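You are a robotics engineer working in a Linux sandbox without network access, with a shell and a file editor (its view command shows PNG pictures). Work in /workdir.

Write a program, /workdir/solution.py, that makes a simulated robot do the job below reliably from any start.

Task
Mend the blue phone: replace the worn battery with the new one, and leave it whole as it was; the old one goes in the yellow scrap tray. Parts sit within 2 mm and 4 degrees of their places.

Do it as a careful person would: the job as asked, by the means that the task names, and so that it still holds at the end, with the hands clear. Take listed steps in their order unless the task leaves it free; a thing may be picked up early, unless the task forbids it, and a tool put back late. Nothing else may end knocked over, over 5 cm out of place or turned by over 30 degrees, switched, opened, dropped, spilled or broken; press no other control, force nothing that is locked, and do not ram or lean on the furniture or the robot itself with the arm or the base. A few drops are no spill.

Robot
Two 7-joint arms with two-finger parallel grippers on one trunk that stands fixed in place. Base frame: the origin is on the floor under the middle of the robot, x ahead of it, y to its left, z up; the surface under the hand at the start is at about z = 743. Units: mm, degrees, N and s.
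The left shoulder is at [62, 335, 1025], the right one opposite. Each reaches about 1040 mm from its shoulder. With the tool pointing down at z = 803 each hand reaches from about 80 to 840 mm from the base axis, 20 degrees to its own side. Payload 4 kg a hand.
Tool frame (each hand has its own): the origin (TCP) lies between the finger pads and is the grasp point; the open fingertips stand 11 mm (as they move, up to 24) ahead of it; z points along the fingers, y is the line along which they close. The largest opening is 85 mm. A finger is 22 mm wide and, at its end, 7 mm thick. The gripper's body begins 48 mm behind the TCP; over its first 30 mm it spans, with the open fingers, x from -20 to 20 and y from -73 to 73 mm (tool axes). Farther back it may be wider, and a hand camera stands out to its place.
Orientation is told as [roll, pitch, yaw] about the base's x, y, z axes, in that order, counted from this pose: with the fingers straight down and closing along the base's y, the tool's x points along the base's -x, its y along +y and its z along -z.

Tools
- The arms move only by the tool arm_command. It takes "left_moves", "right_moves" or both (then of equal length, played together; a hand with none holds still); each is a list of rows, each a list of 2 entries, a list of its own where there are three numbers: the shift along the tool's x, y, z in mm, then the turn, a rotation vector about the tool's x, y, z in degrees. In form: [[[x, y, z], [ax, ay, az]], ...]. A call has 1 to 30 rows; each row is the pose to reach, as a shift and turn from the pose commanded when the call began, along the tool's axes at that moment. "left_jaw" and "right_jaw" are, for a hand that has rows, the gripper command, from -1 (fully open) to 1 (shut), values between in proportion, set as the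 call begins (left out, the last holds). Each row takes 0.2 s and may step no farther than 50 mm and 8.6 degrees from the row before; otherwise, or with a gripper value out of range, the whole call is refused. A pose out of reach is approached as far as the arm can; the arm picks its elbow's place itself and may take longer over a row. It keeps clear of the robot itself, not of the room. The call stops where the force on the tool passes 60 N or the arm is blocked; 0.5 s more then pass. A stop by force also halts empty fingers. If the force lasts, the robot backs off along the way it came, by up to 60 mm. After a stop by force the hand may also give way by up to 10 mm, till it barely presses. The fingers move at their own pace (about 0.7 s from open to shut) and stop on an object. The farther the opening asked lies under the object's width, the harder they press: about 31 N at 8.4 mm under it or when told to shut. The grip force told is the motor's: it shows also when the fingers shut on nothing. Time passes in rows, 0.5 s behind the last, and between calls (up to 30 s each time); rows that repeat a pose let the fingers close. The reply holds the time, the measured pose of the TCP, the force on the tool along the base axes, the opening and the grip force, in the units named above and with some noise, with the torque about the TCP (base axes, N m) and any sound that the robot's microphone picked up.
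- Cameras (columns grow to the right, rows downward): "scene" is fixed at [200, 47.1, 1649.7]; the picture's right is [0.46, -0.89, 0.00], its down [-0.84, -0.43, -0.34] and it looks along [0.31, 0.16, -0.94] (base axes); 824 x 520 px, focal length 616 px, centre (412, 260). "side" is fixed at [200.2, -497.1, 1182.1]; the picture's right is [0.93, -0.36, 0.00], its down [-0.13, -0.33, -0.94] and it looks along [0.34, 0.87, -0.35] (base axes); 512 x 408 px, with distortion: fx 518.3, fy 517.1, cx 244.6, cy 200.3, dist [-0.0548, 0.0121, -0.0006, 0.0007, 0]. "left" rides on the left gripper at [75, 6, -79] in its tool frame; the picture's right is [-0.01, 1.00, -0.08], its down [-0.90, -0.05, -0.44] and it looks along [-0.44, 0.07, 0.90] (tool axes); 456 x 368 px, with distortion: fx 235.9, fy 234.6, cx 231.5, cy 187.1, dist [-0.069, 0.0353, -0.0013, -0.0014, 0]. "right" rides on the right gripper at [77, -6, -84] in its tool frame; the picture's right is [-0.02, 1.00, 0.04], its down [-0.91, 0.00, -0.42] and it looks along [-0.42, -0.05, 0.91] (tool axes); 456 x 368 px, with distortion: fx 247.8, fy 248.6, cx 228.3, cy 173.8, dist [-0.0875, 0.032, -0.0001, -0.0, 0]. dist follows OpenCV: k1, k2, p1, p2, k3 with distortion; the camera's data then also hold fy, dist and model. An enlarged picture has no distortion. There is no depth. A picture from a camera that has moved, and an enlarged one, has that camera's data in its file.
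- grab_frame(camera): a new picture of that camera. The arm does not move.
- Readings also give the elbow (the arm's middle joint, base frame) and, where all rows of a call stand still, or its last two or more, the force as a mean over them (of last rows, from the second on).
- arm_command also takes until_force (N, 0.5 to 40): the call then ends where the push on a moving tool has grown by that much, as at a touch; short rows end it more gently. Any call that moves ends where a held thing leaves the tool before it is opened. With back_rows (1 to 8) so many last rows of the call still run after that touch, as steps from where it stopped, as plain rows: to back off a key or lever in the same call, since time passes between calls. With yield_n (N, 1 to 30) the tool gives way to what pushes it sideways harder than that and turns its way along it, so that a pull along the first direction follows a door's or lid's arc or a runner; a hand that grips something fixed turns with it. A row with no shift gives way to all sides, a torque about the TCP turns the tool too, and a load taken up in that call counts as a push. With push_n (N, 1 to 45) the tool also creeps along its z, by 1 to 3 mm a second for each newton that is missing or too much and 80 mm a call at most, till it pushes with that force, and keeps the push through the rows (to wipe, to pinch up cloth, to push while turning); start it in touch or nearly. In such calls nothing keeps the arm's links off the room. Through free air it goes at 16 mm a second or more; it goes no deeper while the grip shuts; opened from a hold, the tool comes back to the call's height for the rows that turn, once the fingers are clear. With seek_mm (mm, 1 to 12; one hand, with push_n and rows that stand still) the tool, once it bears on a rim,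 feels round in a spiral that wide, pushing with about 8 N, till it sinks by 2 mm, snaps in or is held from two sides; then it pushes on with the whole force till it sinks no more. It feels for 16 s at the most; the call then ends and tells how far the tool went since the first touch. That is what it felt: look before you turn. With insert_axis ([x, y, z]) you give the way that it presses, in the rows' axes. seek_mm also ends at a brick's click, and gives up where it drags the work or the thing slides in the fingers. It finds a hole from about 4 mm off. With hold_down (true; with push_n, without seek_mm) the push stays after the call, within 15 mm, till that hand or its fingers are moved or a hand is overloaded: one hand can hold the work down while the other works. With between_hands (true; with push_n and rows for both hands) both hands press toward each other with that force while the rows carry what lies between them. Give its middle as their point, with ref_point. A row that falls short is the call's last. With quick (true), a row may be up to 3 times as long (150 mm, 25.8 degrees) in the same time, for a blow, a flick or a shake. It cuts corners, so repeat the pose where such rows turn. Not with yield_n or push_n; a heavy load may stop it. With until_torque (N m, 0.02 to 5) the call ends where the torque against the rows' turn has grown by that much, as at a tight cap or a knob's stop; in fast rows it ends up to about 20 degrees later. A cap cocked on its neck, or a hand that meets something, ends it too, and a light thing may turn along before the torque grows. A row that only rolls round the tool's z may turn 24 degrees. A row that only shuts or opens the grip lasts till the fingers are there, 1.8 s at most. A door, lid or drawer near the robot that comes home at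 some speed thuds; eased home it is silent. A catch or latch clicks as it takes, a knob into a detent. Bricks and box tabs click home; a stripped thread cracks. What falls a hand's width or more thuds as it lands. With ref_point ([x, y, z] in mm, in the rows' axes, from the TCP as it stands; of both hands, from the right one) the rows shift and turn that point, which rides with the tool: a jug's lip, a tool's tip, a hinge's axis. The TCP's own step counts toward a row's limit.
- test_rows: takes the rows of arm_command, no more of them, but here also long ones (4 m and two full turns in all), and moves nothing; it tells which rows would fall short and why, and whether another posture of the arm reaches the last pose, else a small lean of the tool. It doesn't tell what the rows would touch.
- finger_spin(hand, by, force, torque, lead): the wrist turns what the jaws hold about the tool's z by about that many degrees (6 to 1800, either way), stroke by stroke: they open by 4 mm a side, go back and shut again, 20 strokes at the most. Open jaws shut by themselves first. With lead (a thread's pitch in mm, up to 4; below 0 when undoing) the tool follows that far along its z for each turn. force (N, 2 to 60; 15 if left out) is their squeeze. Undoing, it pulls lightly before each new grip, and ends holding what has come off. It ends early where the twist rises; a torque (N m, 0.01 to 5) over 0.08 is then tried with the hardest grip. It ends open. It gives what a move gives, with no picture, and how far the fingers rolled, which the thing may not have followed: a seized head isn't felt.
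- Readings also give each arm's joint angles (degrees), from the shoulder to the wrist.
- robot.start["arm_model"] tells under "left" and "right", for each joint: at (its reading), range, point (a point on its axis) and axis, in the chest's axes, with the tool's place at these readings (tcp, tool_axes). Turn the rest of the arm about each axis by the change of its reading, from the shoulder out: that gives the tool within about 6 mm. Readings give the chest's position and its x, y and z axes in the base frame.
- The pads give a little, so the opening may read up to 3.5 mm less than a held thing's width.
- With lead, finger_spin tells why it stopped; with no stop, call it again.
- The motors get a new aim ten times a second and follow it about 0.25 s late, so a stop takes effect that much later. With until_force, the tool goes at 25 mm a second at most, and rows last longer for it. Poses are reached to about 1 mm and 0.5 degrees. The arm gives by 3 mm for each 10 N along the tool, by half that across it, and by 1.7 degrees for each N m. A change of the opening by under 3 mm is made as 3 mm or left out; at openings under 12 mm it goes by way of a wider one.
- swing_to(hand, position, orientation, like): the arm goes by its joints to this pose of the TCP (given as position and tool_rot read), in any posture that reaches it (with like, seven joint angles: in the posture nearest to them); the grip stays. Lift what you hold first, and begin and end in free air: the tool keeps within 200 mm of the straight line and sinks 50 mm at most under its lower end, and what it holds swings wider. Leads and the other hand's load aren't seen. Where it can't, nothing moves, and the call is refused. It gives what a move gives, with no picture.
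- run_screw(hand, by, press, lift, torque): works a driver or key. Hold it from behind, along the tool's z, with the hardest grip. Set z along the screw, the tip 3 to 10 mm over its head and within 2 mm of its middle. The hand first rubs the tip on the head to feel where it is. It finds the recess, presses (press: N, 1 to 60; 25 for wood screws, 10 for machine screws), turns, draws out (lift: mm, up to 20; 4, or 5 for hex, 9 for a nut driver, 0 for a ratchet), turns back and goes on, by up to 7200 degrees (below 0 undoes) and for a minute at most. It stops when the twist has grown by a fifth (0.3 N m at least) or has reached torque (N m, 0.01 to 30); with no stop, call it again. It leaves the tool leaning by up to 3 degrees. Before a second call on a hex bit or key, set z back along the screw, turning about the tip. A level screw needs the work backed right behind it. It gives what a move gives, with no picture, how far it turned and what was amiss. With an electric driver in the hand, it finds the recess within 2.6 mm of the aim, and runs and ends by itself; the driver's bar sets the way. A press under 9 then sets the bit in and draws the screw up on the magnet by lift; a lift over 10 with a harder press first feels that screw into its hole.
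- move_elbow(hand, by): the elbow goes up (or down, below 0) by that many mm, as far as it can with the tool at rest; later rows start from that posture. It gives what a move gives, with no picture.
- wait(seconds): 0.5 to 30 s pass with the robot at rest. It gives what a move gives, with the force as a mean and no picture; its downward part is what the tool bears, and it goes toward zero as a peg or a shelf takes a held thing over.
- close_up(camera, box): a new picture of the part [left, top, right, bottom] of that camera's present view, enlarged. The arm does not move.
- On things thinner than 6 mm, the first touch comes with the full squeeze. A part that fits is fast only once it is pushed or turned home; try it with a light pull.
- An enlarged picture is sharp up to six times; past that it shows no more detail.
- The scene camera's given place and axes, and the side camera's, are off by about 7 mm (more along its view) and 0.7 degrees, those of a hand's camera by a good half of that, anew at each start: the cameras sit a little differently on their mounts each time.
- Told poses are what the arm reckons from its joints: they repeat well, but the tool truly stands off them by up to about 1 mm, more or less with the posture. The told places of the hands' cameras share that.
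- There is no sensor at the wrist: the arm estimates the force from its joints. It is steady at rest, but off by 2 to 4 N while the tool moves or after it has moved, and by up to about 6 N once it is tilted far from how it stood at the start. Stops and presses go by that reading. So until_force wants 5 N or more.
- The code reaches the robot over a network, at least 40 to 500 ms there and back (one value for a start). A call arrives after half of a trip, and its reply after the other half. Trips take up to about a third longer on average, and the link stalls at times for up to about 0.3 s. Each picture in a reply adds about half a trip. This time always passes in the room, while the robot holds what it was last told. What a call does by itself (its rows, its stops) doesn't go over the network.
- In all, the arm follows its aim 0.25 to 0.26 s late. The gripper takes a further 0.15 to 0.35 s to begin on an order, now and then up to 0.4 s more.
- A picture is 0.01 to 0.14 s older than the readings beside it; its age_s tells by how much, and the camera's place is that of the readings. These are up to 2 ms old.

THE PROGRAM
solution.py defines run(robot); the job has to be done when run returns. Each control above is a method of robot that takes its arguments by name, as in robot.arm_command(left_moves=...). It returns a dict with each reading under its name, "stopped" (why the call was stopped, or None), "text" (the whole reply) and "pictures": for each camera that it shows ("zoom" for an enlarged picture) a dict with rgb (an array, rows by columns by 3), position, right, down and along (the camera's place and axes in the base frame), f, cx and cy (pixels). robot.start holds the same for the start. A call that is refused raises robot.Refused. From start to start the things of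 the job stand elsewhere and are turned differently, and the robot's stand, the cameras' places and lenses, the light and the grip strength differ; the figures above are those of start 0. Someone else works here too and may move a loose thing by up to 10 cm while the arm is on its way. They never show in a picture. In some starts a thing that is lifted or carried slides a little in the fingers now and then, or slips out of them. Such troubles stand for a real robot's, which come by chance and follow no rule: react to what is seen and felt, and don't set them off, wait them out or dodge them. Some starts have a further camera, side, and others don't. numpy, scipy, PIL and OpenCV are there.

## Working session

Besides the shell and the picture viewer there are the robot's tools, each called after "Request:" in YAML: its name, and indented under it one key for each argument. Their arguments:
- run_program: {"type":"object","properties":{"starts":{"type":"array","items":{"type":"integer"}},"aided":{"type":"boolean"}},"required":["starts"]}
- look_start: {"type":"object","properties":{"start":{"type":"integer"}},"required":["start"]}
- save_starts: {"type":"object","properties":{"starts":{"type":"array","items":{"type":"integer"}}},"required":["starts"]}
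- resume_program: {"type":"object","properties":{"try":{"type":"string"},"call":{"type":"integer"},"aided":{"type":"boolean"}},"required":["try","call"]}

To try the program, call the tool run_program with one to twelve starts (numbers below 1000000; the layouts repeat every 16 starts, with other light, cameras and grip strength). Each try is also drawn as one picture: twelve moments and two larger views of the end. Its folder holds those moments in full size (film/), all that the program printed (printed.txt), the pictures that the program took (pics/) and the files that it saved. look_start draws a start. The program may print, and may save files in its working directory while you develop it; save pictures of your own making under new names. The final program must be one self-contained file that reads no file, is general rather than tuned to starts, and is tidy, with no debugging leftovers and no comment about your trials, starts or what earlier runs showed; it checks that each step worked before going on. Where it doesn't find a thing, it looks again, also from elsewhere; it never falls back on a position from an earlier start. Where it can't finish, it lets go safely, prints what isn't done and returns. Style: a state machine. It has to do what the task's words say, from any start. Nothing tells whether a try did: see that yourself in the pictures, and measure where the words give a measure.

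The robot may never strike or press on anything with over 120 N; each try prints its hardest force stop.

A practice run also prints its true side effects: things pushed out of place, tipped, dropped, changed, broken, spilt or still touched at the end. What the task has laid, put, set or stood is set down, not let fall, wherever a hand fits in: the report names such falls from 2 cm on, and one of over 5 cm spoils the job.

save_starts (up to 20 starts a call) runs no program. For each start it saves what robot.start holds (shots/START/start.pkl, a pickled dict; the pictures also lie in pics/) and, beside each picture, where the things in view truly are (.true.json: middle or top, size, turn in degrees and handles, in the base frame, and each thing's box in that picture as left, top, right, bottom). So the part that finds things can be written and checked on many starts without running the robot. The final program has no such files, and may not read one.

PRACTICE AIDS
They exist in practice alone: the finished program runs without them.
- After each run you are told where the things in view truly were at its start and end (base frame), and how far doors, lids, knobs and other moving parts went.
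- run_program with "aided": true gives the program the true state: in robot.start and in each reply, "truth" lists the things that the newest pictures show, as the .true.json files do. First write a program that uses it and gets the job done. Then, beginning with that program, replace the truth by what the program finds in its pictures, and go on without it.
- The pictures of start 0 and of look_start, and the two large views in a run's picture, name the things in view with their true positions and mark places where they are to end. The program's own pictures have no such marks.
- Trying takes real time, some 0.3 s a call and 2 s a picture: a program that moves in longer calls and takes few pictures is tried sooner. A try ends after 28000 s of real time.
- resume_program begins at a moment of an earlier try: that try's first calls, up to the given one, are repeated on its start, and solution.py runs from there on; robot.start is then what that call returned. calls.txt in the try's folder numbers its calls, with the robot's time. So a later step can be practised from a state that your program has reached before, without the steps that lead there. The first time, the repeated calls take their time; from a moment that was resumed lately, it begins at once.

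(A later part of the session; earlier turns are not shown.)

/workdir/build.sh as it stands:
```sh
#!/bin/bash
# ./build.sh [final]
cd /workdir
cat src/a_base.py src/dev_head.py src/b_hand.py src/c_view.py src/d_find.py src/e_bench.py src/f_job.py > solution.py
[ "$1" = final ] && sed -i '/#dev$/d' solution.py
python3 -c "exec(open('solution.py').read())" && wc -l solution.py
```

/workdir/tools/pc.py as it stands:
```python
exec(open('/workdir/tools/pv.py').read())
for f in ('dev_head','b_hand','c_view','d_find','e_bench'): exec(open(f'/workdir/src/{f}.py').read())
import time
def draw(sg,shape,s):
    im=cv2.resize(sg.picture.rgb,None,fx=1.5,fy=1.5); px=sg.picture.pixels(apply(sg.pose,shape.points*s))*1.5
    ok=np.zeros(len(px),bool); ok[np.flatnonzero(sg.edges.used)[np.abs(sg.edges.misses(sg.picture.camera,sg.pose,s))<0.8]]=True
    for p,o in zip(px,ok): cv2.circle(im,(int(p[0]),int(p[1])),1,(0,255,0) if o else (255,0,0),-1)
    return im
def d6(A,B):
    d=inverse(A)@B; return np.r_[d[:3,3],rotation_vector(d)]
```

```bash
cd /workdir && sed -n '331,$p' src/f_job.py
```

```text
            raise Trouble("the battery does not reach the tray's floor")
        self.release(part)
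        return self.locate

    def tray_is_there(self):
        """Whether the yellow still ends at the tray's rim, as far as that shows ahead of the fingers."""
        places, outs = rim(0, 0, *self.tray_half, 10, 5)
        ahead = places @ (self.hand.pose[:3, 0] @ self.tray[:3, :2]) > 10
        points = places[ahead, None] + outs[ahead, None] * np.arange(-8, 15)[:, None]
        yellow = is_yellow(self.eye.wide().colours(apply(self.tray, np.pad(points, ((0, 0), (0, 0), (0, 1))))))
        say('yellow %.2f %.2f' % (yellow.any(1).mean(), yellow[:, -1].mean()))  #dev
        return np.mean(yellow.any(1) & ~yellow[:, -1]) > 0.8

    def tray_target(self, part):
        """The part in the middle of the tray, best lying across it, and tipped as little as the reach allows."""
        near = 180 * (abs(wrap(yaw_of(self.tray) - yaw_of(part.pose))) > 90)
        for lean in LEANS:
            for yaw in near + np.array([0, 180, 30, -30, 150, -150, 90, -90]):
                height = TRAY_FLOOR + part.thickness + part.half[0] * abs(np.sin(np.radians(lean)))
                target = level(self.tray, self.bench + height) @ turn(z=yaw) @ turn(y=-lean)
                if self.usable(target @ inverse(part.in_tool)):
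                    return target
        raise Trouble("the tray is out of reach")

    def lies_in_tray(self, part):
        inside = np.all(np.abs((inverse(self.tray) @ part.pose)[:2, 3]) < self.tray_half - 15)
        say('in tray %s' % d6(level(self.tray, self.bench), part.pose))  #dev
        return inside and part.pose[2, 3] < self.bench + TRAY_FLOOR + part.thickness + 5 and tilt_of(part.pose) < 8

    def target(self, part):
        if self.place == "holder":
            return self.holder @ part.seat
        if part is self.cover:
            return level(self.frame.pose, self.phone[2, 3])
        return self.phone @ part.seat

    def insert(self):
        """Lowers the part into its seat, watched by the camera; where it stays high, tries a little to each side."""
        hand, part = self.hand, self.part
        target = self.target(part)
        if not self.hover(part, target) or self.place == "seat" and not self.suits_seat(part):
            raise Trouble(f"the {part.name} has slid in the fingers")
        hand.sounds.clear()
        nudges = [(0, 0), (0.6, 0), (-0.6, 0), (0, 0.6), (0, -0.6), (0.6, 0.6), (-0.6, -0.6), (0.6, -0.6), (-0.6, 0.6)]
        for _ in range(9):
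            aim = target @ shift(*nudges[0])
            hand.descend(aim @ inverse(part.in_tool), part.thickness + 2, 5)
            self.see_held(part)
            say('insert %s' % d6(target, part.pose))  #dev
            aside, up, twist, tilt = offset(aim, part.pose)
            is_down = up < (3.2 if part.snaps else 1.4) and tilt < (4 if part is self.link else 1.5)
            is_true = aside < 0.7 and twist < 0.7
            if is_down and (is_true or part not in (self.link, self.frame)):
                if part in (self.new, self.frame, self.cover):
                    hand.press(20, 2.0)
                    part.in_tool = inverse(hand.pose) @ part.pose
                elif part is self.link and not hand.heard_it_catch():
                    hand.ease(gap=1.5)
                break
            if is_true:
                nudges.pop(0)
            hand.move(raised(hand.aim, hand.lag() + 5), step=3)
            self.see_held(part)
        else:
            hand.descend(target @ inverse(part.in_tool), part.thickness + 2, 5)
        self.release(part)
        return self.fasten

    def fasten(self):
        """Presses the part home with the fingertips, and checks how it sits."""
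        part = self.part
        self.check_seat(part, 4.5, 3.0)
        self.press_home(part)
        self.check_seat(part, 1.0 if self.hand.heard_it_catch() or not part.snaps else 0.5, 1.4)
        return self.next_move

    def press_home(self, part):
        self.touch(part.pose, 3, 5)
        if not any(self.hand.press(50) for _ in range(6)):
            raise Trouble(f"the {part.name} keeps giving way")

    def check_seat(self, part, proud, slant):
        part.fast = self.place == "seat" and self.hand.heard_it_catch()
        self.find(part)
        say('sits %s' % d6(self.phone @ part.seat, part.pose))  #dev
        aside, up, twist, tilt = offset(self.target(part), part.pose)
        if aside > (2.0 if self.place == "holder" else 1.3) or up > proud or twist > 2.4 or tilt > slant:
            raise Trouble(f"the {part.name} does not sit right")

    def next_move(self):
        part, place = self.moves.pop(0)
        if place != "holder":
            self.troubles = 0
        elif self.part.pulls >= 6:
            return self.give_up
        return self.locate if self.moves else self.finish

    def finish(self):
        self.withdraw()
        print("The battery is replaced, the phone is closed and the worn battery lies in the tray.")

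    # ------------------------------------------------------------ states: when something went wrong

    def recover(self):
        if self.hand:
            self.rise()
        if not self.moves:
            return self.survey if self.moves is None else None
        if self.hand.held_width:
            if self.part.in_tool is not None:
                self.part.pose = self.hand.pose @ self.part.in_tool
            return self.lift
        self.part.in_tool = None
        return self.locate

    def give_up(self):
        if self.moves is None:
            print("Not done: the phone has not been opened.")
        else:
            print("Not done: " + ", ".join(f"{part.name} to the {place}" for part, place in self.moves if place != "stays"))
        if self.hand and self.hand.held_width:
            self.hand.descend(self.hand.pose, 0, self.hand.pose[2, 3] - self.bench)
            self.hand.open(self.hand.opening + 8)
        if self.hand:
            self.withdraw()

    # ------------------------------------------------------------ moving about

    def usable(self, tool, margin=5.0):
        """Whether the arm reaches the pose, and the hand keeps off the leaflet that leans back behind the phone."""
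        hull = apply(inverse(self.ahead) @ tool, HAND_HULL)
        return self.hand.reaches(tool, margin) and np.all(hull[:, 0] - 0.3 * hull[:, 2] < 105 - margin)

    def stance(self, spot, opening):
        """The tool over the spot, leaning only as far as it must."""
        for lean in LEANS:
            if self.usable(tool_at(spot, opening, lean), 0):
                return tool_at(spot, opening, lean)
        raise Trouble("that place is out of reach")

    def choose_grip(self, part):
        """The tool's pose and its spot on the part: upright if it can be, and good also for the part's seat."""
        pose, choices = part.pose if tilt_of(part.pose) > 2.5 else level(part.pose), []
        for spot, cost in part.grips():
            cost += 45 * sum(np.allclose(np.abs(spot[:3, :3]), np.abs(other[:3, :3])) and spot[0, 3] == other[0, 3]
                             for other in part.missed)
            for lean in LEANS:
                grip = tool_at(spot, part.span(spot), lean)
                if self.usable(pose @ grip):
                    unfit = not self.usable(self.phone @ part.seat @ grip)
                    blocked = self.is_blocked(pose @ grip, part.span(spot), part)
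                    slant = tilt_of(pose @ grip @ turn(x=180))
                    choices.append((cost + slant + 35 * unfit + 80 * blocked, pose @ grip, spot))
        if not choices:
            raise Trouble(f"the {part.name} is out of reach")
        return min(choices, key=lambda choice: choice[0])[1:]

    def is_blocked(self, tool, span, part):
        """Whether an open fingertip would meet the holder, the tray's wall or another part."""
        blocks = [(level(self.holder, self.bench + height), half) for *half, height in np.multiply(HOLDER_BLOCKS, self.scale)]
        blocks += [block for other, block in self.taken.items() if other is not part]
        for side in (-1, 1):
            blocks.append((self.tray @ shift(x=side * (self.tray_half[0] - 3)), (7, self.tray_half[1])))
            blocks.append((self.tray @ shift(y=side * (self.tray_half[1] - 3)), (self.tray_half[0], 7)))
        tips = [[x, side * (span / 2 + y), tip_length(span)] for x in (-10, 0, 10) for y in (1, 13) for side in (-1, 1)]
        for top, half in blocks:
            points = apply(inverse(top) @ tool, tips)
            if np.any(np.all(np.abs(points[:, :2]) < half, 1) & (points[:, 2] < 0)):
                return True
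        return False

    def carrying_height(self, part):
        return self.phone[2, 3] + part.thickness + 7

    def tips(self, tool):
        return apply(tool, [0, 0, tip_length(self.hand.opening)])

    def rise(self):
        missing = self.phone[2, 3] + 8 - self.tips(self.hand.aim)[2]
        if missing > 0:
            self.hand.move(raised(self.hand.aim, missing), step=8)

    def go(self, tool, opening=None):
        """Brings the tool to the pose over the top of everything on the bench; the fingers get longer as they close."""
        hand = self.hand
        self.rise()
        hand.move(raised(hand.aim, max(0, self.phone[2, 3] + 33 - hand.aim[2, 3])))
        hand.travel(raised(tool, max(0, self.phone[2, 3] + 33 - tool[2, 3])), opening)
        hand.move(tool, step=10)

    def hover(self, part, target):
        """Carries the part to above the target, low so that it would not fall far, and sees how it lies now."""
        dip = part.half[0] * np.sin(np.radians(tilt_of(target)))
        self.hand.travel(raised(target, self.carrying_height(part) + dip - target[2, 3]) @ inverse(part.in_tool))
        return self.see_held(part)

    def overlook(self, pose, aside=(0, 0)):
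        """Brings the camera high above the pose, or as near to that as the arm reaches."""
        spot = flat(*pose[:2, 3], self.bench + 190, yaw_of(self.ahead)) @ shift(aside[0] - 45, aside[1])
        home = np.r_[self.hand.shoulder[:2] + (350, 0) - spot[:2, 3], 0]
        for share in np.linspace(0, 1, 30):
            tool = tool_at(shift(*home * share) @ spot, WIDE_OPEN, 15)
            if self.usable(tool, 15):
                return self.go(tool, None if self.hand.held_width else WIDE_OPEN)

    def stand_aside(self, hand):
        spot = flat(340, hand.outward * (470 + 40 * (self.troubles % 3)), BENCH_HEIGHT + 285, 0)
        hand.swing(tool_at(spot, WIDE_OPEN), like=[0, 20, 0, 90, 0, 70, 0])

    def withdraw(self):
        self.overlook(self.ahead @ shift(-120))

    def touch(self, pose, start, beyond):
        """Comes down on the middle of the pose with shut fingers; tells whether they met something."""
        tool = tool_at(level(pose), 0)
        self.go(raised(tool, start + 8), 0)
        if self.hand.opening > 2:
            self.hand.open(0)
        return self.hand.descend(tool, start, beyond)

    def straddle(self, part, tool, beyond=0.0):
        """Feels its way down to the tool pose, with a finger on each side of the part."""
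        span = part.span(inverse(part.pose) @ tool)
        in_phone = offset(self.phone @ part.seat, part.pose)[0] < 6
        start = max(part.thickness + 2, 0 if in_phone else self.phone[2, 3] - part.pose[2, 3])
        self.go(raised(tool, start + 10), span + (7 if in_phone and span < 50 else 10))
        self.hand.descend(tool, start, beyond)
        self.hand.sounds.clear()
        part.in_tool = None

    def release(self, part):
        """Lets go, and makes sure that the part stays behind and does not cling to a finger."""
        hand = self.hand
        hand.ease()
        down, part.pose = hand.aim, hand.pose @ part.in_tool
        height, part.in_tool = part.pose[2, 3], None
        for opening in hand.opening + np.array([1.8, 5, 8, 12] if self.place == "seat" else [6, 9, 12]):
            was = hand.opening  #dev
            hand.open(opening)
            if self.place == "seat": say('opened %.1f %.0fN' % (hand.opening - was, hand.squeeze))  #dev
            if hand.opening < opening - 0.8:
                continue
            hand.move(raised(down, 12), step=4)
            seen = self.see(part, level(part.pose), 12, 8, (0.92, 1, 1.1))
            say('released %s' % (seen and d6(part.pose, seen.pose)))  #dev
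            if not seen or seen.pose[2, 3] < height + 3:
                part.pose = seen.pose if seen else part.pose
                return
            hand.move(down, step=4)

    # ------------------------------------------------------------ looking

    def see(self, part, guess, radius, swing, zooms=(1.0,)):
        picture = self.eye.close(guess, part.half + radius + 4)
        return search_lying(picture, part.shape, self.scale, guess, radius, swing, zooms)

    def see_held(self, part):
        """Measures how the part lies in the fingers, where it may have slid or tipped; tells whether it shows."""
        part.pose = self.hand.pose @ part.in_tool
        picture = self.eye.close(part.pose, part.half + 12)
        for tip in (0, -7, 7, -15, 15, -25, 25):
            guess = swung(part.pose, part.pose @ part.grip, turn(y=tip))
            seen = search(picture, part.shape, self.scale, guess, 12, 3, (0.96, 1, 1.04), enough=0.75)
            if seen:
                part.pose, part.in_tool = seen.pose, inverse(self.hand.pose) @ seen.pose
                return True
        say('NOT SEEN HELD')  #dev
        return False

    def fixed_views(self):
        for camera in ("scene", "side"):
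            if camera in self.robot.start["pictures"]:
                yield Picture(self.robot.grab_frame(camera=camera)["pictures"][camera])

    def wider_views(self, pose):
        """Pictures of the pose's surroundings, from one place after another."""
        for aside in ((0, 0), (-60, 110), (-60, -110)):
            self.overlook(pose, aside)
            yield self.eye.wide()
        self.stand_aside(self.hand)
        yield from self.fixed_views()

    def look_at(self, part):
        """Measures the part from close above where it is thought to lie; tells whether it is there."""
        for _ in range(3):
            tool = self.choose_grip(part)[0]
            spot = part.pose[:3, 3] + (0, 0, max(15, self.bench + 30 - part.pose[2, 3]))
            tool[:3, 3] += spot - apply(tool, [0, 0, tip_length(WIDE_OPEN)])
            if offset(self.phone, part.pose)[0] < 150:
                tool = raised(tool, max(0, self.phone[2, 3] + 8 - spot[2]))
            self.go(tool, WIDE_OPEN)
            seen = self.see(part, part.pose, 14, 10, (0.94, 1, 1.06))
            if not seen:
                return False
            aside, up, twist, _ = offset(part.pose, seen.pose)
            part.pose = seen.pose
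            if aside < 5 and abs(up) < 5 and twist < 5:
                break
        return True

    def find(self, part):
        if self.look_at(part):
            return
        print(f"looking for the {part.name}")
        around = level(part.pose, self.bench + 15)
        for picture in self.wider_views(around):
            swing = 90 if part is self.link else 180
            seen = search_lying(picture, part.shape, self.scale, around, 260, swing, (0.96, 1.02, 1.1))
            say('search %s' % (seen and '%.2f %s' % (seen.support, d6(self.phone, seen.pose))))  #dev
            if seen and self.bench - 15 < seen.pose[2, 3] < self.phone[2, 3] + 25:
                part.pose = seen.pose
                if self.look_at(part):
                    return
        raise Trouble(f"the {part.name} is not to be found")

    def see_tray(self):
        """Makes sure of the tray's place, from above it and else from farther off."""
        for picture in self.wider_views(self.tray):
            tray = find_tray(picture, self.tray, 220)
            say('tray %s' % (tray and '%s %s' % (d6(self.tray, tray[0], 4), tray[1].round())))  #dev
            if tray and tray[1][0] > 42 and tray[1][1] > 52:
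                self.tray, self.tray_half = tray
                return
        raise Trouble("the tray is not to be found")


def run(robot):
    try:  #dev
        return Job(robot).run()  #dev
    finally:  #dev
        say('end'); open('log.txt', 'w').write('\n'.join(LOG) + '\n'); pickle.dump(PICS, open('pics.pkl', 'wb'))  #dev
    Job(robot).run()
```

```bash
cd /workdir && ./build.sh && cat tools/lg.py tools/bk.py src/t_drop.py && ls runs | tail -5
```

```text
1311 solution.py
import sys,re
# compact log view
for d in sys.argv[1:]:
    print('#####',d)
    out=[]
    for l in open(d+'/log.txt').read().splitlines():
        if l.startswith('free'): continue
        if l.startswith('touch'):
            l='t'+re.sub(r'.* at ','@',l)
        m=re.match(r'#(\d+) == (\w+) ?([^*]*)(.*)',l)
        if m:
            if m[2]=='locate': out.append('\n#%s %s:'%(m[1],m[3].strip()))
            if m[4]: out.append(m[4])
            continue
        l=re.sub(r'^#\d+ ','',l)
        out.append(l+';')
    print(' '.join(out))
exec(open('/workdir/tools/pc.py').read())
import re
ims=[]
def get(r,k):
    P=pickle.load(open(f'/workdir/runs/{r}/pics.pkl','rb')); L=open(f'/workdir/runs/{r}/log.txt').read()
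    return Picture(P[k-1][1],P[k-1][2]),float(re.search(r'cal s([\d.]+)',L)[1])
for r,ks,g in (('037_start0',(33,34,35,36),flat(500,300,758,0)),('037_start15',(21,22,23,24),flat(480,100,750,0)),('036_start12',(29,),flat(560,-140,760,0)),('036_start103',(40,),flat(650,100,762,0)),('037_start12',(41,),flat(560,-40,760,0))):
    for k in ks:
        pic,s=get(r,k); a=search_lying(pic,BACK_SHAPE,s,g,260,90,(0.96,1.02,1.1))
        print(r,k,a and (d6(np.eye(4),a.pose),round(a.support,2)))
for r,k,sh,g,b in (('037_start12',41,NEW_SHAPE,flat(516,12,752,0),744),('037_start9',29,NEW_SHAPE,flat(750,140,740,0),732),('036_start12',29,WORN_SHAPE,flat(566,-146,752,0),744),('036_start103',40,LINK_SHAPE,flat(670,184,752,0),747)):
    pic,s=get(r,k); a=search_lying(pic,sh,s,g,60,90,(0.96,1.02)); p=level(a.pose,b); half=np.array([31,20] if sh is not LINK_SHAPE else [45,7])*s
    w=way_out(pic,p,half); im=pic.plan(p,(200,200),1.0)[0].copy(); m=cv2.resize(surfaces(pic,p,(200,200),3.0)[0].astype(np.uint8),im.shape[:2])>0
    im[m]=im[m]*0.7+(0,70,0); cv2.arrowedLine(im,(200,200),(int(200+w[1]),int(200+w[0])),(255,0,0),2); ims.append(im[::-1,::-1][50:350,50:350])
save('/tmp/a.png',tile(ims,4))


class DropJob(Job):
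    n = 0
    def plan_moves(self, c):
        Job.plan_moves(self, c)
        self.moves = [(self.new, "bench")]
        self.rng = np.random.default_rng(int(self.scale * 1e6))
    def park(self):
        self.n += 1; self.troubles = 0
        if self.n > 10: return Job.park(self)
        r = self.rng; hand, part = self.hand, self.part
        while True:
            if r.random() < 0.7:
                a = self.phone @ flat(r.uniform(-90, 60), r.choice([-1, 1]) * r.uniform(22, 55), 0, r.uniform(-60, 60))
            else:
                a = self.tray @ flat(r.uniform(-45, 45), r.choice([-1, 1]) * r.uniform(45, 75), 0, r.uniform(-180, 180))
            a = level(a, self.carrying_height(part))
            if self.usable(a @ inverse(part.in_tool), 0): break
        self.hover(part, a)
        say('DROP %s' % d6(self.phone, a, 4))
        hand.open(hand.opening + 8)
        raise Lost("test")
Job0 = Job
def run(robot):
    try: return DropJob(robot).run()
    finally:
        say('end'); open('log.txt', 'w').write('\n'.join(LOG) + '\n'); pickle.dump(PICS, open('pics.pkl', 'wb'))
038_start107
038_start108
038_start109
038_start110
038_start111
```

View /tmp/a.png

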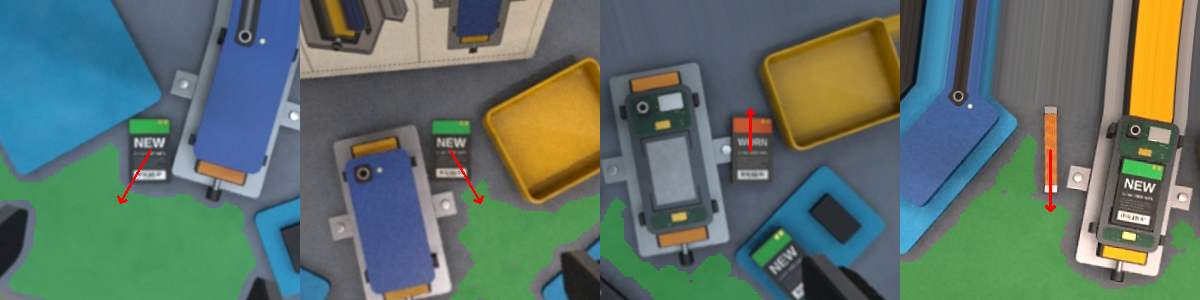

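Request:
run_program:
  starts: [112,113,114,115,116,117,118,119,120,121,122,123]

```text
start 112: the program ran to its end; ended at 708 s after 664 calls; force stops 0; side effects: none; picture: runs/039_start112/film.png
truly, at the start (base frame, mm): new battery middle [437.0, 132.0, 758.0], turned 69.0 degrees; phone chassis middle [539.0, 270.0, 772.0], turned -80.0 degrees; blue back cover middle [539.0, 270.0, 775.0], turned -80.0 degrees; scrap top [615.0, 161.0, 747.0], turned -86.0 degrees; small battery board middle [427.0, 99.0, 750.0], turned -116.0 degrees; white keymat middle [452.0, 712.0, 759.0], turned -56.0 degrees; blue parts board middle [556.0, 450.0, 746.0], turned -113.0 degrees; clear screen lens middle [506.0, 748.0, 757.0], turned -56.0 degrees; silver arrow pad middle [407.0, 771.0, 759.0], turned -56.0 degrees; small display middle [560.0, 785.0, 757.0], turned -56.0 degrees; wide parts board middle [465.0, 808.0, 749.0], turned -56.0 degrees; red front cover middle [488.0, 826.0, 753.0], turned -56.0 degrees; yellow scrap tray middle [615.0, 161.0, 756.0], turned -86.0 degrees; blue cleaning caddy middle [546.0, -220.0, 765.0], turned -76.0 degrees; green main board middle [448.0, 885.0, 757.0], turned -56.0 degrees
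truly, at the end (base frame, mm): new battery middle [529.0, 268.0, 773.0], turned -80.0 degrees; phone chassis middle [539.0, 270.0, 772.0], turned -80.0 degrees; amber flex link middle [529.0, 268.0, 775.0], turned -78.0 degrees; black inner frame middle [539.0, 270.0, 775.0], turned -79.0 degrees; blue back cover middle [539.0, 270.0, 775.0], turned -79.0 degrees; worn battery middle [615.0, 162.0, 750.0], turned 94.0 degrees; scrap top [616.0, 161.0, 747.0], turned -86.0 degrees; small battery board middle [427.0, 99.0, 750.0], turned -116.0 degrees; yellow scrap tray middle [616.0, 161.0, 756.0], turned -86.0 degrees; blue parts board middle [556.0, 448.0, 746.0], turned -112.0 degrees; leaflet middle [791.0, 199.0, 866.0], turned -82.0 degrees; blue cleaning caddy middle [546.0, -220.0, 765.0], turned -76.0 degrees
The battery is replaced, the phone is closed and the worn battery lies in the tray.

start 113: the program ran to its end; ended at 1083 s after 835 calls; force stops 0; side effects: none; picture: runs/039_start113/film.png
truly, at the start (base frame, mm): new battery middle [435.0, 90.0, 762.0], turned -83.0 degrees; phone chassis middle [595.0, 164.0, 774.0], turned -88.0 degrees; blue back cover middle [595.0, 164.0, 778.0], turned -88.0 degrees; scrap top [637.0, 5.0, 750.0], turned -98.0 degrees; small battery board middle [426.0, 56.0, 753.0], turned -99.0 degrees; blue parts board middle [562.0, 360.0, 750.0], turned -89.0 degrees; yellow scrap tray middle [637.0, 5.0, 759.0], turned -98.0 degrees; blue cleaning caddy middle [553.0, -323.0, 767.0], turned -88.0 degrees; white keymat middle [501.0, 590.0, 763.0], turned -73.0 degrees; leaflet middle [830.0, 180.0, 884.0], turned -92.0 degrees; clear screen lens middle [565.0, 609.0, 761.0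], turned -73.0 degrees
truly, at the end (base frame, mm): new battery middle [585.0, 163.0, 776.0], turned -88.0 degrees; phone chassis middle [595.0, 164.0, 774.0], turned -88.0 degrees; amber flex link middle [585.0, 163.0, 777.0], turned -89.0 degrees; black inner frame middle [595.0, 164.0, 777.0], turned -88.0 degrees; blue back cover middle [595.0, 164.0, 778.0], turned -88.0 degrees; worn battery middle [636.0, 4.0, 753.0], turned 82.0 degrees; scrap top [637.0, 5.0, 751.0], turned -98.0 degrees; small battery board middle [426.0, 56.0, 753.0], turned -99.0 degrees; blue parts board middle [562.0, 360.0, 750.0], turned -89.0 degrees; yellow scrap tray middle [637.0, 5.0, 759.0], turned -98.0 degrees; blue cleaning caddy middle [553.0, -323.0, 767.0], turned -88.0 degrees; leaflet middle [830.0, 180.0, 884.0], turned -92.0 degrees; white spray bottle middle [686.0, -514.0, 799.0], turned -81.0 degrees
the whole phone came up with the inner frame; putting it back
fasten: the flex link does not sit right
The battery is replaced, the phone is closed and the worn battery lies in the tray.

start 114: the program ran to its end; ended at 937 s after 821 calls; force stops 0; side effects: none; picture: runs/039_start114/film.png
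truly, at the start (base frame, mm): new battery middle [465.0, -47.0, 752.0], turned 111.0 degrees; phone chassis middle [570.0, 108.0, 765.0], turned -90.0 degrees; blue back cover middle [570.0, 108.0, 768.0], turned -90.0 degrees; scrap top [621.0, -27.0, 740.0], turned -78.0 degrees; small battery board middle [471.0, -84.0, 743.0], turned -77.0 degrees; blue parts board middle [545.0, 346.0, 739.0], turned -56.0 degrees; yellow scrap tray middle [621.0, -27.0, 748.0], turned -78.0 degrees; blue cleaning caddy middle [471.0, -368.0, 755.0], turned -90.0 degrees; leaflet middle [806.0, 185.0, 871.0], turned -92.0 degrees; white keymat middle [476.0, 606.0, 752.0], turned -92.0 degrees; clear screen lens middle [539.0, 604.0, 750.0], turned -92.0 degrees
truly, at the end (base frame, mm): new battery middle [560.0, 109.0, 766.0], turned -90.0 degrees; phone chassis middle [570.0, 108.0, 765.0], turned -90.0 degrees; amber flex link middle [560.0, 109.0, 767.0], turned -90.0 degrees; blue back cover middle [570.0, 108.0, 768.0], turned -90.0 degrees; worn battery middle [619.0, -26.0, 742.0], turned 102.0 degrees; scrap top [620.0, -27.0, 740.0], turned -78.0 degrees; small battery board middle [471.0, -84.0, 743.0], turned -77.0 degrees; yellow scrap tray middle [620.0, -27.0, 748.0], turned -78.0 degrees; blue parts board middle [545.0, 346.0, 739.0], turned -56.0 degrees; blue cleaning caddy middle [471.0, -368.0, 755.0], turned -90.0 degrees; white spray bottle middle [661.0, -529.0, 792.0], turned -90.0 degrees; leaflet middle [806.0, 185.0, 871.0], turned -92.0 degrees; small wooden rack middle [631.0, -597.0, 775.0], turned -90.0 degrees
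the whole phone came up with the inner frame; putting it back
scrap: the part is not between the fingers
looking for the worn battery
The battery is replaced, the phone is closed and the worn battery lies in the tray.

start 115: the program ran to its end; ended at 961 s after 901 calls; force stops 0; side effects: none; picture: runs/039_start115/film.png
truly, at the start (base frame, mm): new battery middle [540.0, -77.0, 751.0], turned 110.0 degrees; phone chassis middle [657.0, 61.0, 766.0], turned -82.0 degrees; blue back cover middle [657.0, 61.0, 769.0], turned -82.0 degrees; scrap top [730.0, -50.0, 738.0], turned -66.0 degrees; blue parts board middle [608.0, 288.0, 738.0], turned -70.0 degrees; small battery board middle [543.0, -107.0, 742.0], turned -80.0 degrees; white keymat middle [536.0, 502.0, 750.0], turned -86.0 degrees; leaflet middle [874.0, 146.0, 858.0], turned -78.0 degrees; yellow scrap tray middle [730.0, -50.0, 747.0], turned -66.0 degrees; clear screen lens middle [603.0, 507.0, 749.0], turned -86.0 degrees; small display middle [669.0, 511.0, 749.0], turned -86.0 degrees
truly, at the end (base frame, mm): new battery middle [646.0, 60.0, 767.0], turned -82.0 degrees; phone chassis middle [657.0, 61.0, 766.0], turned -82.0 degrees; amber flex link middle [646.0, 60.0, 769.0], turned -84.0 degrees; blue back cover middle [657.0, 61.0, 769.0], turned -83.0 degrees; worn battery middle [734.0, -52.0, 741.0], turned -19.0 degrees; scrap top [729.0, -50.0, 738.0], turned -66.0 degrees; small battery board middle [543.0, -107.0, 742.0], turned -80.0 degrees; yellow scrap tray middle [729.0, -50.0, 747.0], turned -66.0 degrees; blue parts board middle [608.0, 288.0, 738.0], turned -70.0 degrees; leaflet middle [874.0, 146.0, 858.0], turned -78.0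 degrees; blue cleaning caddy middle [641.0, -429.0, 754.0], turned -82.0 degrees
park: the part is not between the fingers
park: the part is not between the fingers
scrap: the part is not between the fingers
looking for the worn battery
insert: the part is not between the fingers
looking for the new battery
The battery is replaced, the phone is closed and the worn battery lies in the tray.

start 116: the program ran to its end; ended at 760 s after 693 calls; force stops 0; side effects: none; picture: runs/039_start116/film.png
truly, at the start (base frame, mm): new battery middle [575.0, -181.0, 746.0], turned 87.0 degrees; phone chassis middle [573.0, 4.0, 759.0], turned -96.0 degrees; blue back cover middle [573.0, 4.0, 763.0], turned -96.0 degrees; scrap top [441.0, -118.0, 735.0], turned 94.0 degrees; blue parts board middle [582.0, 226.0, 735.0], turned -64.0 degrees; yellow scrap tray middle [441.0, -118.0, 744.0], turned 94.0 degrees; small battery board middle [582.0, -150.0, 738.0], turned 67.0 degrees; blue cleaning caddy middle [479.0, -482.0, 750.0], turned -81.0 degrees; leaflet middle [810.0, 15.0, 869.0], turned -91.0 degrees
truly, at the end (base frame, mm): new battery middle [564.0, 5.0, 761.0], turned -96.0 degrees; phone chassis middle [573.0, 4.0, 759.0], turned -96.0 degrees; amber flex link middle [564.0, 5.0, 762.0], turned -97.0 degrees; black inner frame middle [573.0, 4.0, 762.0], turned -96.0 degrees; blue back cover middle [573.0, 4.0, 763.0], turned -96.0 degrees; worn battery middle [440.0, -118.0, 738.0], turned -86.0 degrees; scrap top [440.0, -119.0, 735.0], turned 94.0 degrees; yellow scrap tray middle [440.0, -119.0, 744.0], turned 94.0 degrees; small battery board middle [582.0, -150.0, 738.0], turned 67.0 degrees; blue cleaning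 caddy middle [479.0, -482.0, 750.0], turned -81.0 degrees; blue parts board middle [582.0, 226.0, 735.0], turned -64.0 degrees; white spray bottle middle [603.0, -643.0, 789.0], turned -96.0 degrees; leaflet middle [810.0, 15.0, 869.0], turned -91.0 degrees; small wooden rack middle [568.0, -704.0, 769.0], turned -96.0 degrees
The battery is replaced, the phone is closed and the worn battery lies in the tray.

start 117: the program ran to its end; ended at 1393 s after 926 calls; force stops 0; side effects: none; picture: runs/039_start117/film.png
truly, at the start (base frame, mm): new battery middle [617.0, 18.0, 749.0], turned -94.0 degrees; phone chassis middle [558.0, 120.0, 762.0], turned -91.0 degrees; blue back cover middle [558.0, 120.0, 766.0], turned -91.0 degrees; scrap top [463.0, -33.0, 737.0], turned -82.0 degrees; blue parts board middle [488.0, 311.0, 736.0], turned -111.0 degrees; yellow scrap tray middle [463.0, -33.0, 745.0], turned -82.0 degrees; small battery board middle [612.0, -12.0, 740.0], turned -103.0 degrees; small display middle [541.0, 547.0, 748.0], turned -121.0 degrees; blue cleaning caddy middle [516.0, -371.0, 752.0], turned -78.0 degrees; clear screen lens middle [486.0, 579.0, 748.0], turned -121.0 degrees; white keymat middle [432.0, 612.0, 749.0], turned -121.0 degrees
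truly, at the end (base frame, mm): new battery middle [548.0, 120.0, 764.0], turned -91.0 degrees; phone chassis middle [558.0, 120.0, 762.0], turned -91.0 degrees; amber flex link middle [548.0, 120.0, 765.0], turned -90.0 degrees; blue back cover middle [558.0, 120.0, 766.0], turned -91.0 degrees; worn battery middle [464.0, -31.0, 740.0], turned -82.0 degrees; scrap top [463.0, -33.0, 737.0], turned -82.0 degrees; yellow scrap tray middle [463.0, -33.0, 745.0], turned -82.0 degrees; blue parts board middle [488.0, 311.0, 736.0], turned -111.0 degrees; small battery board middle [612.0, -12.0, 740.0], turned -103.0 degrees; blue cleaning caddy middle [516.0, -371.0, 752.0], turned -78.0 degrees; white spray bottle middle [642.0, -521.0, 789.0], turned -91.0 degrees; small wooden rack middle [613.0, -586.0, 771.0], turned -91.0 degrees; yellow dust brush middle [640.0, -653.0, 793.0], turned -91.0 degrees; leaflet middle [815.0, 104.0, 860.0], turned -96.0 degrees
the whole phone came up with the inner frame; putting it back
the whole phone came up with the inner frame; putting it back
The battery is replaced, the phone is closed and the worn battery lies in the tray.

start 118: the program ran to its end; ended at 818 s after 643 calls; force stops 0; side effects: none; picture: runs/039_start118/film.png
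truly, at the start (base frame, mm): new battery middle [478.0, 132.0, 759.0], turned -119.0 degrees; phone chassis middle [579.0, 258.0, 771.0], turned -79.0 degrees; blue back cover middle [579.0, 258.0, 775.0], turned -79.0 degrees; scrap top [652.0, 98.0, 749.0], turned -93.0 degrees; blue parts board middle [567.0, 463.0, 748.0], turned -125.0 degrees; small display middle [532.0, 682.0, 759.0], turned -100.0 degrees; small battery board middle [466.0, 97.0, 751.0], turned -106.0 degrees; clear screen lens middle [466.0, 693.0, 759.0], turned -100.0 degrees; white keymat middle [399.0, 705.0, 761.0], turned -100.0 degrees; red front cover middle [508.0, 763.0, 755.0], turned -100.0 degrees; wide parts board middle [479.0, 766.0, 751.0], turned -100.0 degrees; yellow scrap tray middle [652.0, 98.0, 757.0], turned -93.0 degrees; leaflet middle [833.0, 223.0, 880.0], turned -81.0 degrees; blue cleaning caddy middle [606.0, -255.0, 765.0], turned -59.0 degrees; green main board middle [521.0, 834.0, 759.0], turned -100.0 degrees
truly, at the end (base frame, mm): new battery middle [570.0, 256.0, 773.0], turned -79.0 degrees; phone chassis middle [579.0, 258.0, 771.0], turned -79.0 degrees; amber flex link middle [570.0, 257.0, 774.0], turned -79.0 degrees; blue back cover middle [579.0, 258.0, 775.0], turned -79.0 degrees; worn battery middle [653.0, 100.0, 751.0], turned 87.0 degrees; scrap top [652.0, 102.0, 749.0], turned -93.0 degrees; small battery board middle [466.0, 97.0, 751.0], turned -106.0 degrees; yellow scrap tray middle [652.0, 102.0, 757.0], turned -93.0 degrees; blue parts board middle [567.0, 463.0, 748.0], turned -125.0 degrees; leaflet middle [833.0, 223.0, 880.0], turned -81.0 degrees
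The battery is replaced, the phone is closed and the worn battery lies in the tray.

start 119: the program ran to its end; ended at 781 s after 733 calls; force stops 0; side effects: none; picture: runs/039_start119/film.png
truly, at the start (base frame, mm): new battery middle [512.0, -20.0, 762.0], turned 124.0 degrees; phone chassis middle [654.0, 99.0, 775.0], turned -86.0 degrees; blue back cover middle [654.0, 99.0, 779.0], turned -86.0 degrees; scrap top [700.0, -29.0, 751.0], turned -66.0 degrees; small battery board middle [522.0, -49.0, 754.0], turned -65.0 degrees; blue parts board middle [642.0, 326.0, 751.0], turned -26.0 degrees; white keymat middle [556.0, 551.0, 763.0], turned -78.0 degrees; yellow scrap tray middle [700.0, -29.0, 760.0], turned -66.0 degrees; clear screen lens middle [619.0, 564.0, 762.0], turned -78.0 degrees; blue cleaning caddy middle [622.0, -391.0, 768.0], turned -83.0 degrees
truly, at the end (base frame, mm): new battery middle [645.0, 98.0, 777.0], turned -86.0 degrees; phone chassis middle [654.0, 99.0, 775.0], turned -86.0 degrees; amber flex link middle [644.0, 99.0, 778.0], turned -85.0 degrees; black inner frame middle [654.0, 99.0, 778.0], turned -85.0 degrees; blue back cover middle [654.0, 99.0, 779.0], turned -85.0 degrees; worn battery middle [701.0, -28.0, 754.0], turned -96.0 degrees; scrap top [700.0, -29.0, 751.0], turned -66.0 degrees; small battery board middle [522.0, -49.0, 754.0], turned -65.0 degrees; yellow scrap tray middle [700.0, -29.0, 760.0], turned -66.0 degrees; blue parts board middle [642.0, 326.0, 751.0], turned -26.0 degrees; blue cleaning caddy middle [622.0, -391.0, 768.0], turned -83.0 degrees; leaflet middle [901.0, 163.0, 888.0], turned -89.0 degrees
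insert: the part is not between the fingers
The battery is replaced, the phone is closed and the worn battery lies in the tray.

start 120: the program ran to its end; ended at 273 s after 222 calls; force stops 0; side effects: none; picture: runs/039_start120/film.png
truly, at the start (base frame, mm): new battery middle [786.0, -45.0, 750.0], turned -120.0 degrees; phone chassis middle [697.0, 68.0, 763.0], turned -78.0 degrees; blue back cover middle [697.0, 68.0, 767.0], turned -78.0 degrees; scrap top [601.0, -116.0, 738.0], turned -46.0 degrees; yellow scrap tray middle [601.0, -116.0, 747.0], turned -46.0 degrees; blue parts board middle [619.0, 241.0, 737.0], turned 60.0 degrees; small battery board middle [785.0, -78.0, 740.0], turned -96.0 degrees; white keymat middle [635.0, 494.0, 750.0], turned -32.0 degrees; silver arrow pad middle [567.0, 532.0, 750.0], turned -32.0 degrees; clear screen lens middle [669.0, 547.0, 748.0], turned -32.0 degrees; blue cleaning caddy middle [774.0, -414.0, 754.0], turned -77.0 degrees; wide parts board middle [604.0, 588.0, 740.0], turned -32.0 degrees
truly, at the end (base frame, mm): new battery middle [786.0, -45.0, 750.0], turned -120.0 degrees; phone chassis middle [697.0, 68.0, 763.0], turned -78.0 degrees; amber flex link middle [687.0, 66.0, 766.0], turned -78.0 degrees; black inner frame middle [658.0, 60.0, 768.0], turned -79.0 degrees; blue back cover middle [645.0, 215.0, 745.0], turned -38.0 degrees; worn battery middle [687.0, 66.0, 765.0], turned -78.0 degrees; scrap top [601.0, -116.0, 738.0], turned -46.0 degrees; yellow scrap tray middle [601.0, -116.0, 747.0], turned -46.0 degrees; blue parts board middle [619.0, 241.0, 737.0], turned 60.0 degrees; small battery board middle [785.0, -78.0, 740.0], turned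 -96.0 degrees; leaflet middle [927.0, 149.0, 862.0], turned -69.0 degrees
park: there is no room on the bench
park: there is no room on the bench
park: there is no room on the bench
park: there is no room on the bench
park: there is no room on the bench
park: there is no room on the bench
park: there is no room on the bench
park: there is no room on the bench
park: there is no room on the bench
park: there is no room on the bench
park: there is no room on the bench
park: there is no room on the bench
Not done: inner frame to the bench, flex link to the bench, worn battery to the tray, new battery to the seat, flex link to the seat, inner frame to the seat, back cover to the seat

start 121: the program ran to its end; ended at 817 s after 700 calls; force stops 0; side effects: none; picture: runs/039_start121/film.png
truly, at the start (base frame, mm): new battery middle [606.0, 5.0, 748.0], turned 129.0 degrees; phone chassis middle [694.0, 198.0, 761.0], turned -80.0 degrees; blue back cover middle [694.0, 198.0, 764.0], turned -80.0 degrees; scrap top [768.0, 38.0, 736.0], turned -65.0 degrees; small battery board middle [622.0, -19.0, 739.0], turned -51.0 degrees; blue parts board middle [603.0, 376.0, 735.0], turned -119.0 degrees; blue cleaning caddy middle [719.0, -290.0, 752.0], turned -80.0 degrees; yellow scrap tray middle [768.0, 38.0, 745.0], turned -65.0 degrees
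truly, at the end (base frame, mm): new battery middle [685.0, 197.0, 762.0], turned -80.0 degrees; phone chassis middle [694.0, 198.0, 761.0], turned -80.0 degrees; amber flex link middle [684.0, 197.0, 764.0], turned -80.0 degrees; blue back cover middle [694.0, 198.0, 764.0], turned -80.0 degrees; worn battery middle [769.0, 39.0, 739.0], turned -95.0 degrees; scrap top [768.0, 38.0, 736.0], turned -65.0 degrees; small battery board middle [622.0, -19.0, 739.0], turned -51.0 degrees; blue parts board middle [603.0, 376.0, 735.0], turned -119.0 degrees; yellow scrap tray middle [768.0, 38.0, 745.0], turned -65.0 degrees; leaflet middle [932.0, 273.0, 868.0], turned -87.0 degrees
The battery is replaced, the phone is closed and the worn battery lies in the tray.

start 122: the program ran to its end; ended at 788 s after 757 calls; force stops 0; side effects: none; picture: runs/039_start122/film.png
truly, at the start (base frame, mm): new battery middle [519.0, 7.0, 749.0], turned 69.0 degrees; phone chassis middle [689.0, 27.0, 763.0], turned -95.0 degrees; blue back cover middle [689.0, 27.0, 767.0], turned -95.0 degrees; scrap top [709.0, -118.0, 737.0], turned -84.0 degrees; blue parts board middle [672.0, 253.0, 737.0], turned -96.0 degrees; small battery board middle [517.0, -26.0, 740.0], turned -90.0 degrees; yellow scrap tray middle [709.0, -118.0, 746.0], turned -84.0 degrees; small display middle [658.0, 450.0, 748.0], turned -149.0 degrees; clear screen lens middle [625.0, 505.0, 748.0], turned -149.0 degrees; blue cleaning caddy middle [557.0, -494.0, 755.0], turned -73.0 degrees; white keymat middle [591.0, 561.0, 750.0], turned -149.0 degrees; red front cover middle [707.0, 522.0, 744.0], turned -149.0 degrees
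truly, at the end (base frame, mm): new battery middle [680.0, 27.0, 765.0], turned -95.0 degrees; phone chassis middle [689.0, 27.0, 763.0], turned -95.0 degrees; blue back cover middle [689.0, 27.0, 767.0], turned -96.0 degrees; worn battery middle [711.0, -117.0, 740.0], turned -115.0 degrees; scrap top [709.0, -118.0, 737.0], turned -84.0 degrees; small battery board middle [517.0, -26.0, 740.0], turned -90.0 degrees; yellow scrap tray middle [709.0, -118.0, 746.0], turned -84.0 degrees; blue parts board middle [672.0, 253.0, 737.0], turned -96.0 degrees; blue cleaning caddy middle [557.0, -494.0, 755.0], turned -73.0 degrees; leaflet middle [935.0, 57.0, 873.0], turned -92.0 degrees
park: the part is not between the fingers
looking for the inner frame
The battery is replaced, the phone is closed and the worn battery lies in the tray.

start 123: the program ran to its end; ended at 805 s after 740 calls; force stops 0; side effects: none; picture: runs/039_start123/film.png
truly, at the start (base frame, mm): new battery middle [723.0, -322.0, 753.0], turned 81.0 degrees; phone chassis middle [713.0, -130.0, 766.0], turned -98.0 degrees; blue back cover middle [713.0, -130.0, 770.0], turned -98.0 degrees; scrap top [587.0, -270.0, 740.0], turned 71.0 degrees; yellow scrap tray middle [587.0, -270.0, 749.0], turned 71.0 degrees; blue parts board middle [724.0, 87.0, 740.0], turned -66.0 degrees; small battery board middle [730.0, -295.0, 743.0], turned 75.0 degrees; small display middle [716.0, 294.0, 751.0], turned -147.0 degrees
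truly, at the end (base frame, mm): new battery middle [703.0, -128.0, 768.0], turned -98.0 degrees; phone chassis middle [713.0, -130.0, 766.0], turned -98.0 degrees; blue back cover middle [713.0, -130.0, 770.0], turned -98.0 degrees; worn battery middle [586.0, -270.0, 743.0], turned -109.0 degrees; scrap top [587.0, -269.0, 740.0], turned 71.0 degrees; yellow scrap tray middle [587.0, -269.0, 749.0], turned 71.0 degrees; small battery board middle [730.0, -295.0, 743.0], turned 75.0 degrees; blue parts board middle [724.0, 87.0, 740.0], turned -66.0 degrees; white keymat middle [644.0, 406.0, 753.0], turned -147.0 degrees; leaflet middle [966.0, -118.0, 871.0], turned -99.0 degrees
looking for the back cover
The battery is replaced, the phone is closed and the worn battery lies in the tray.
```

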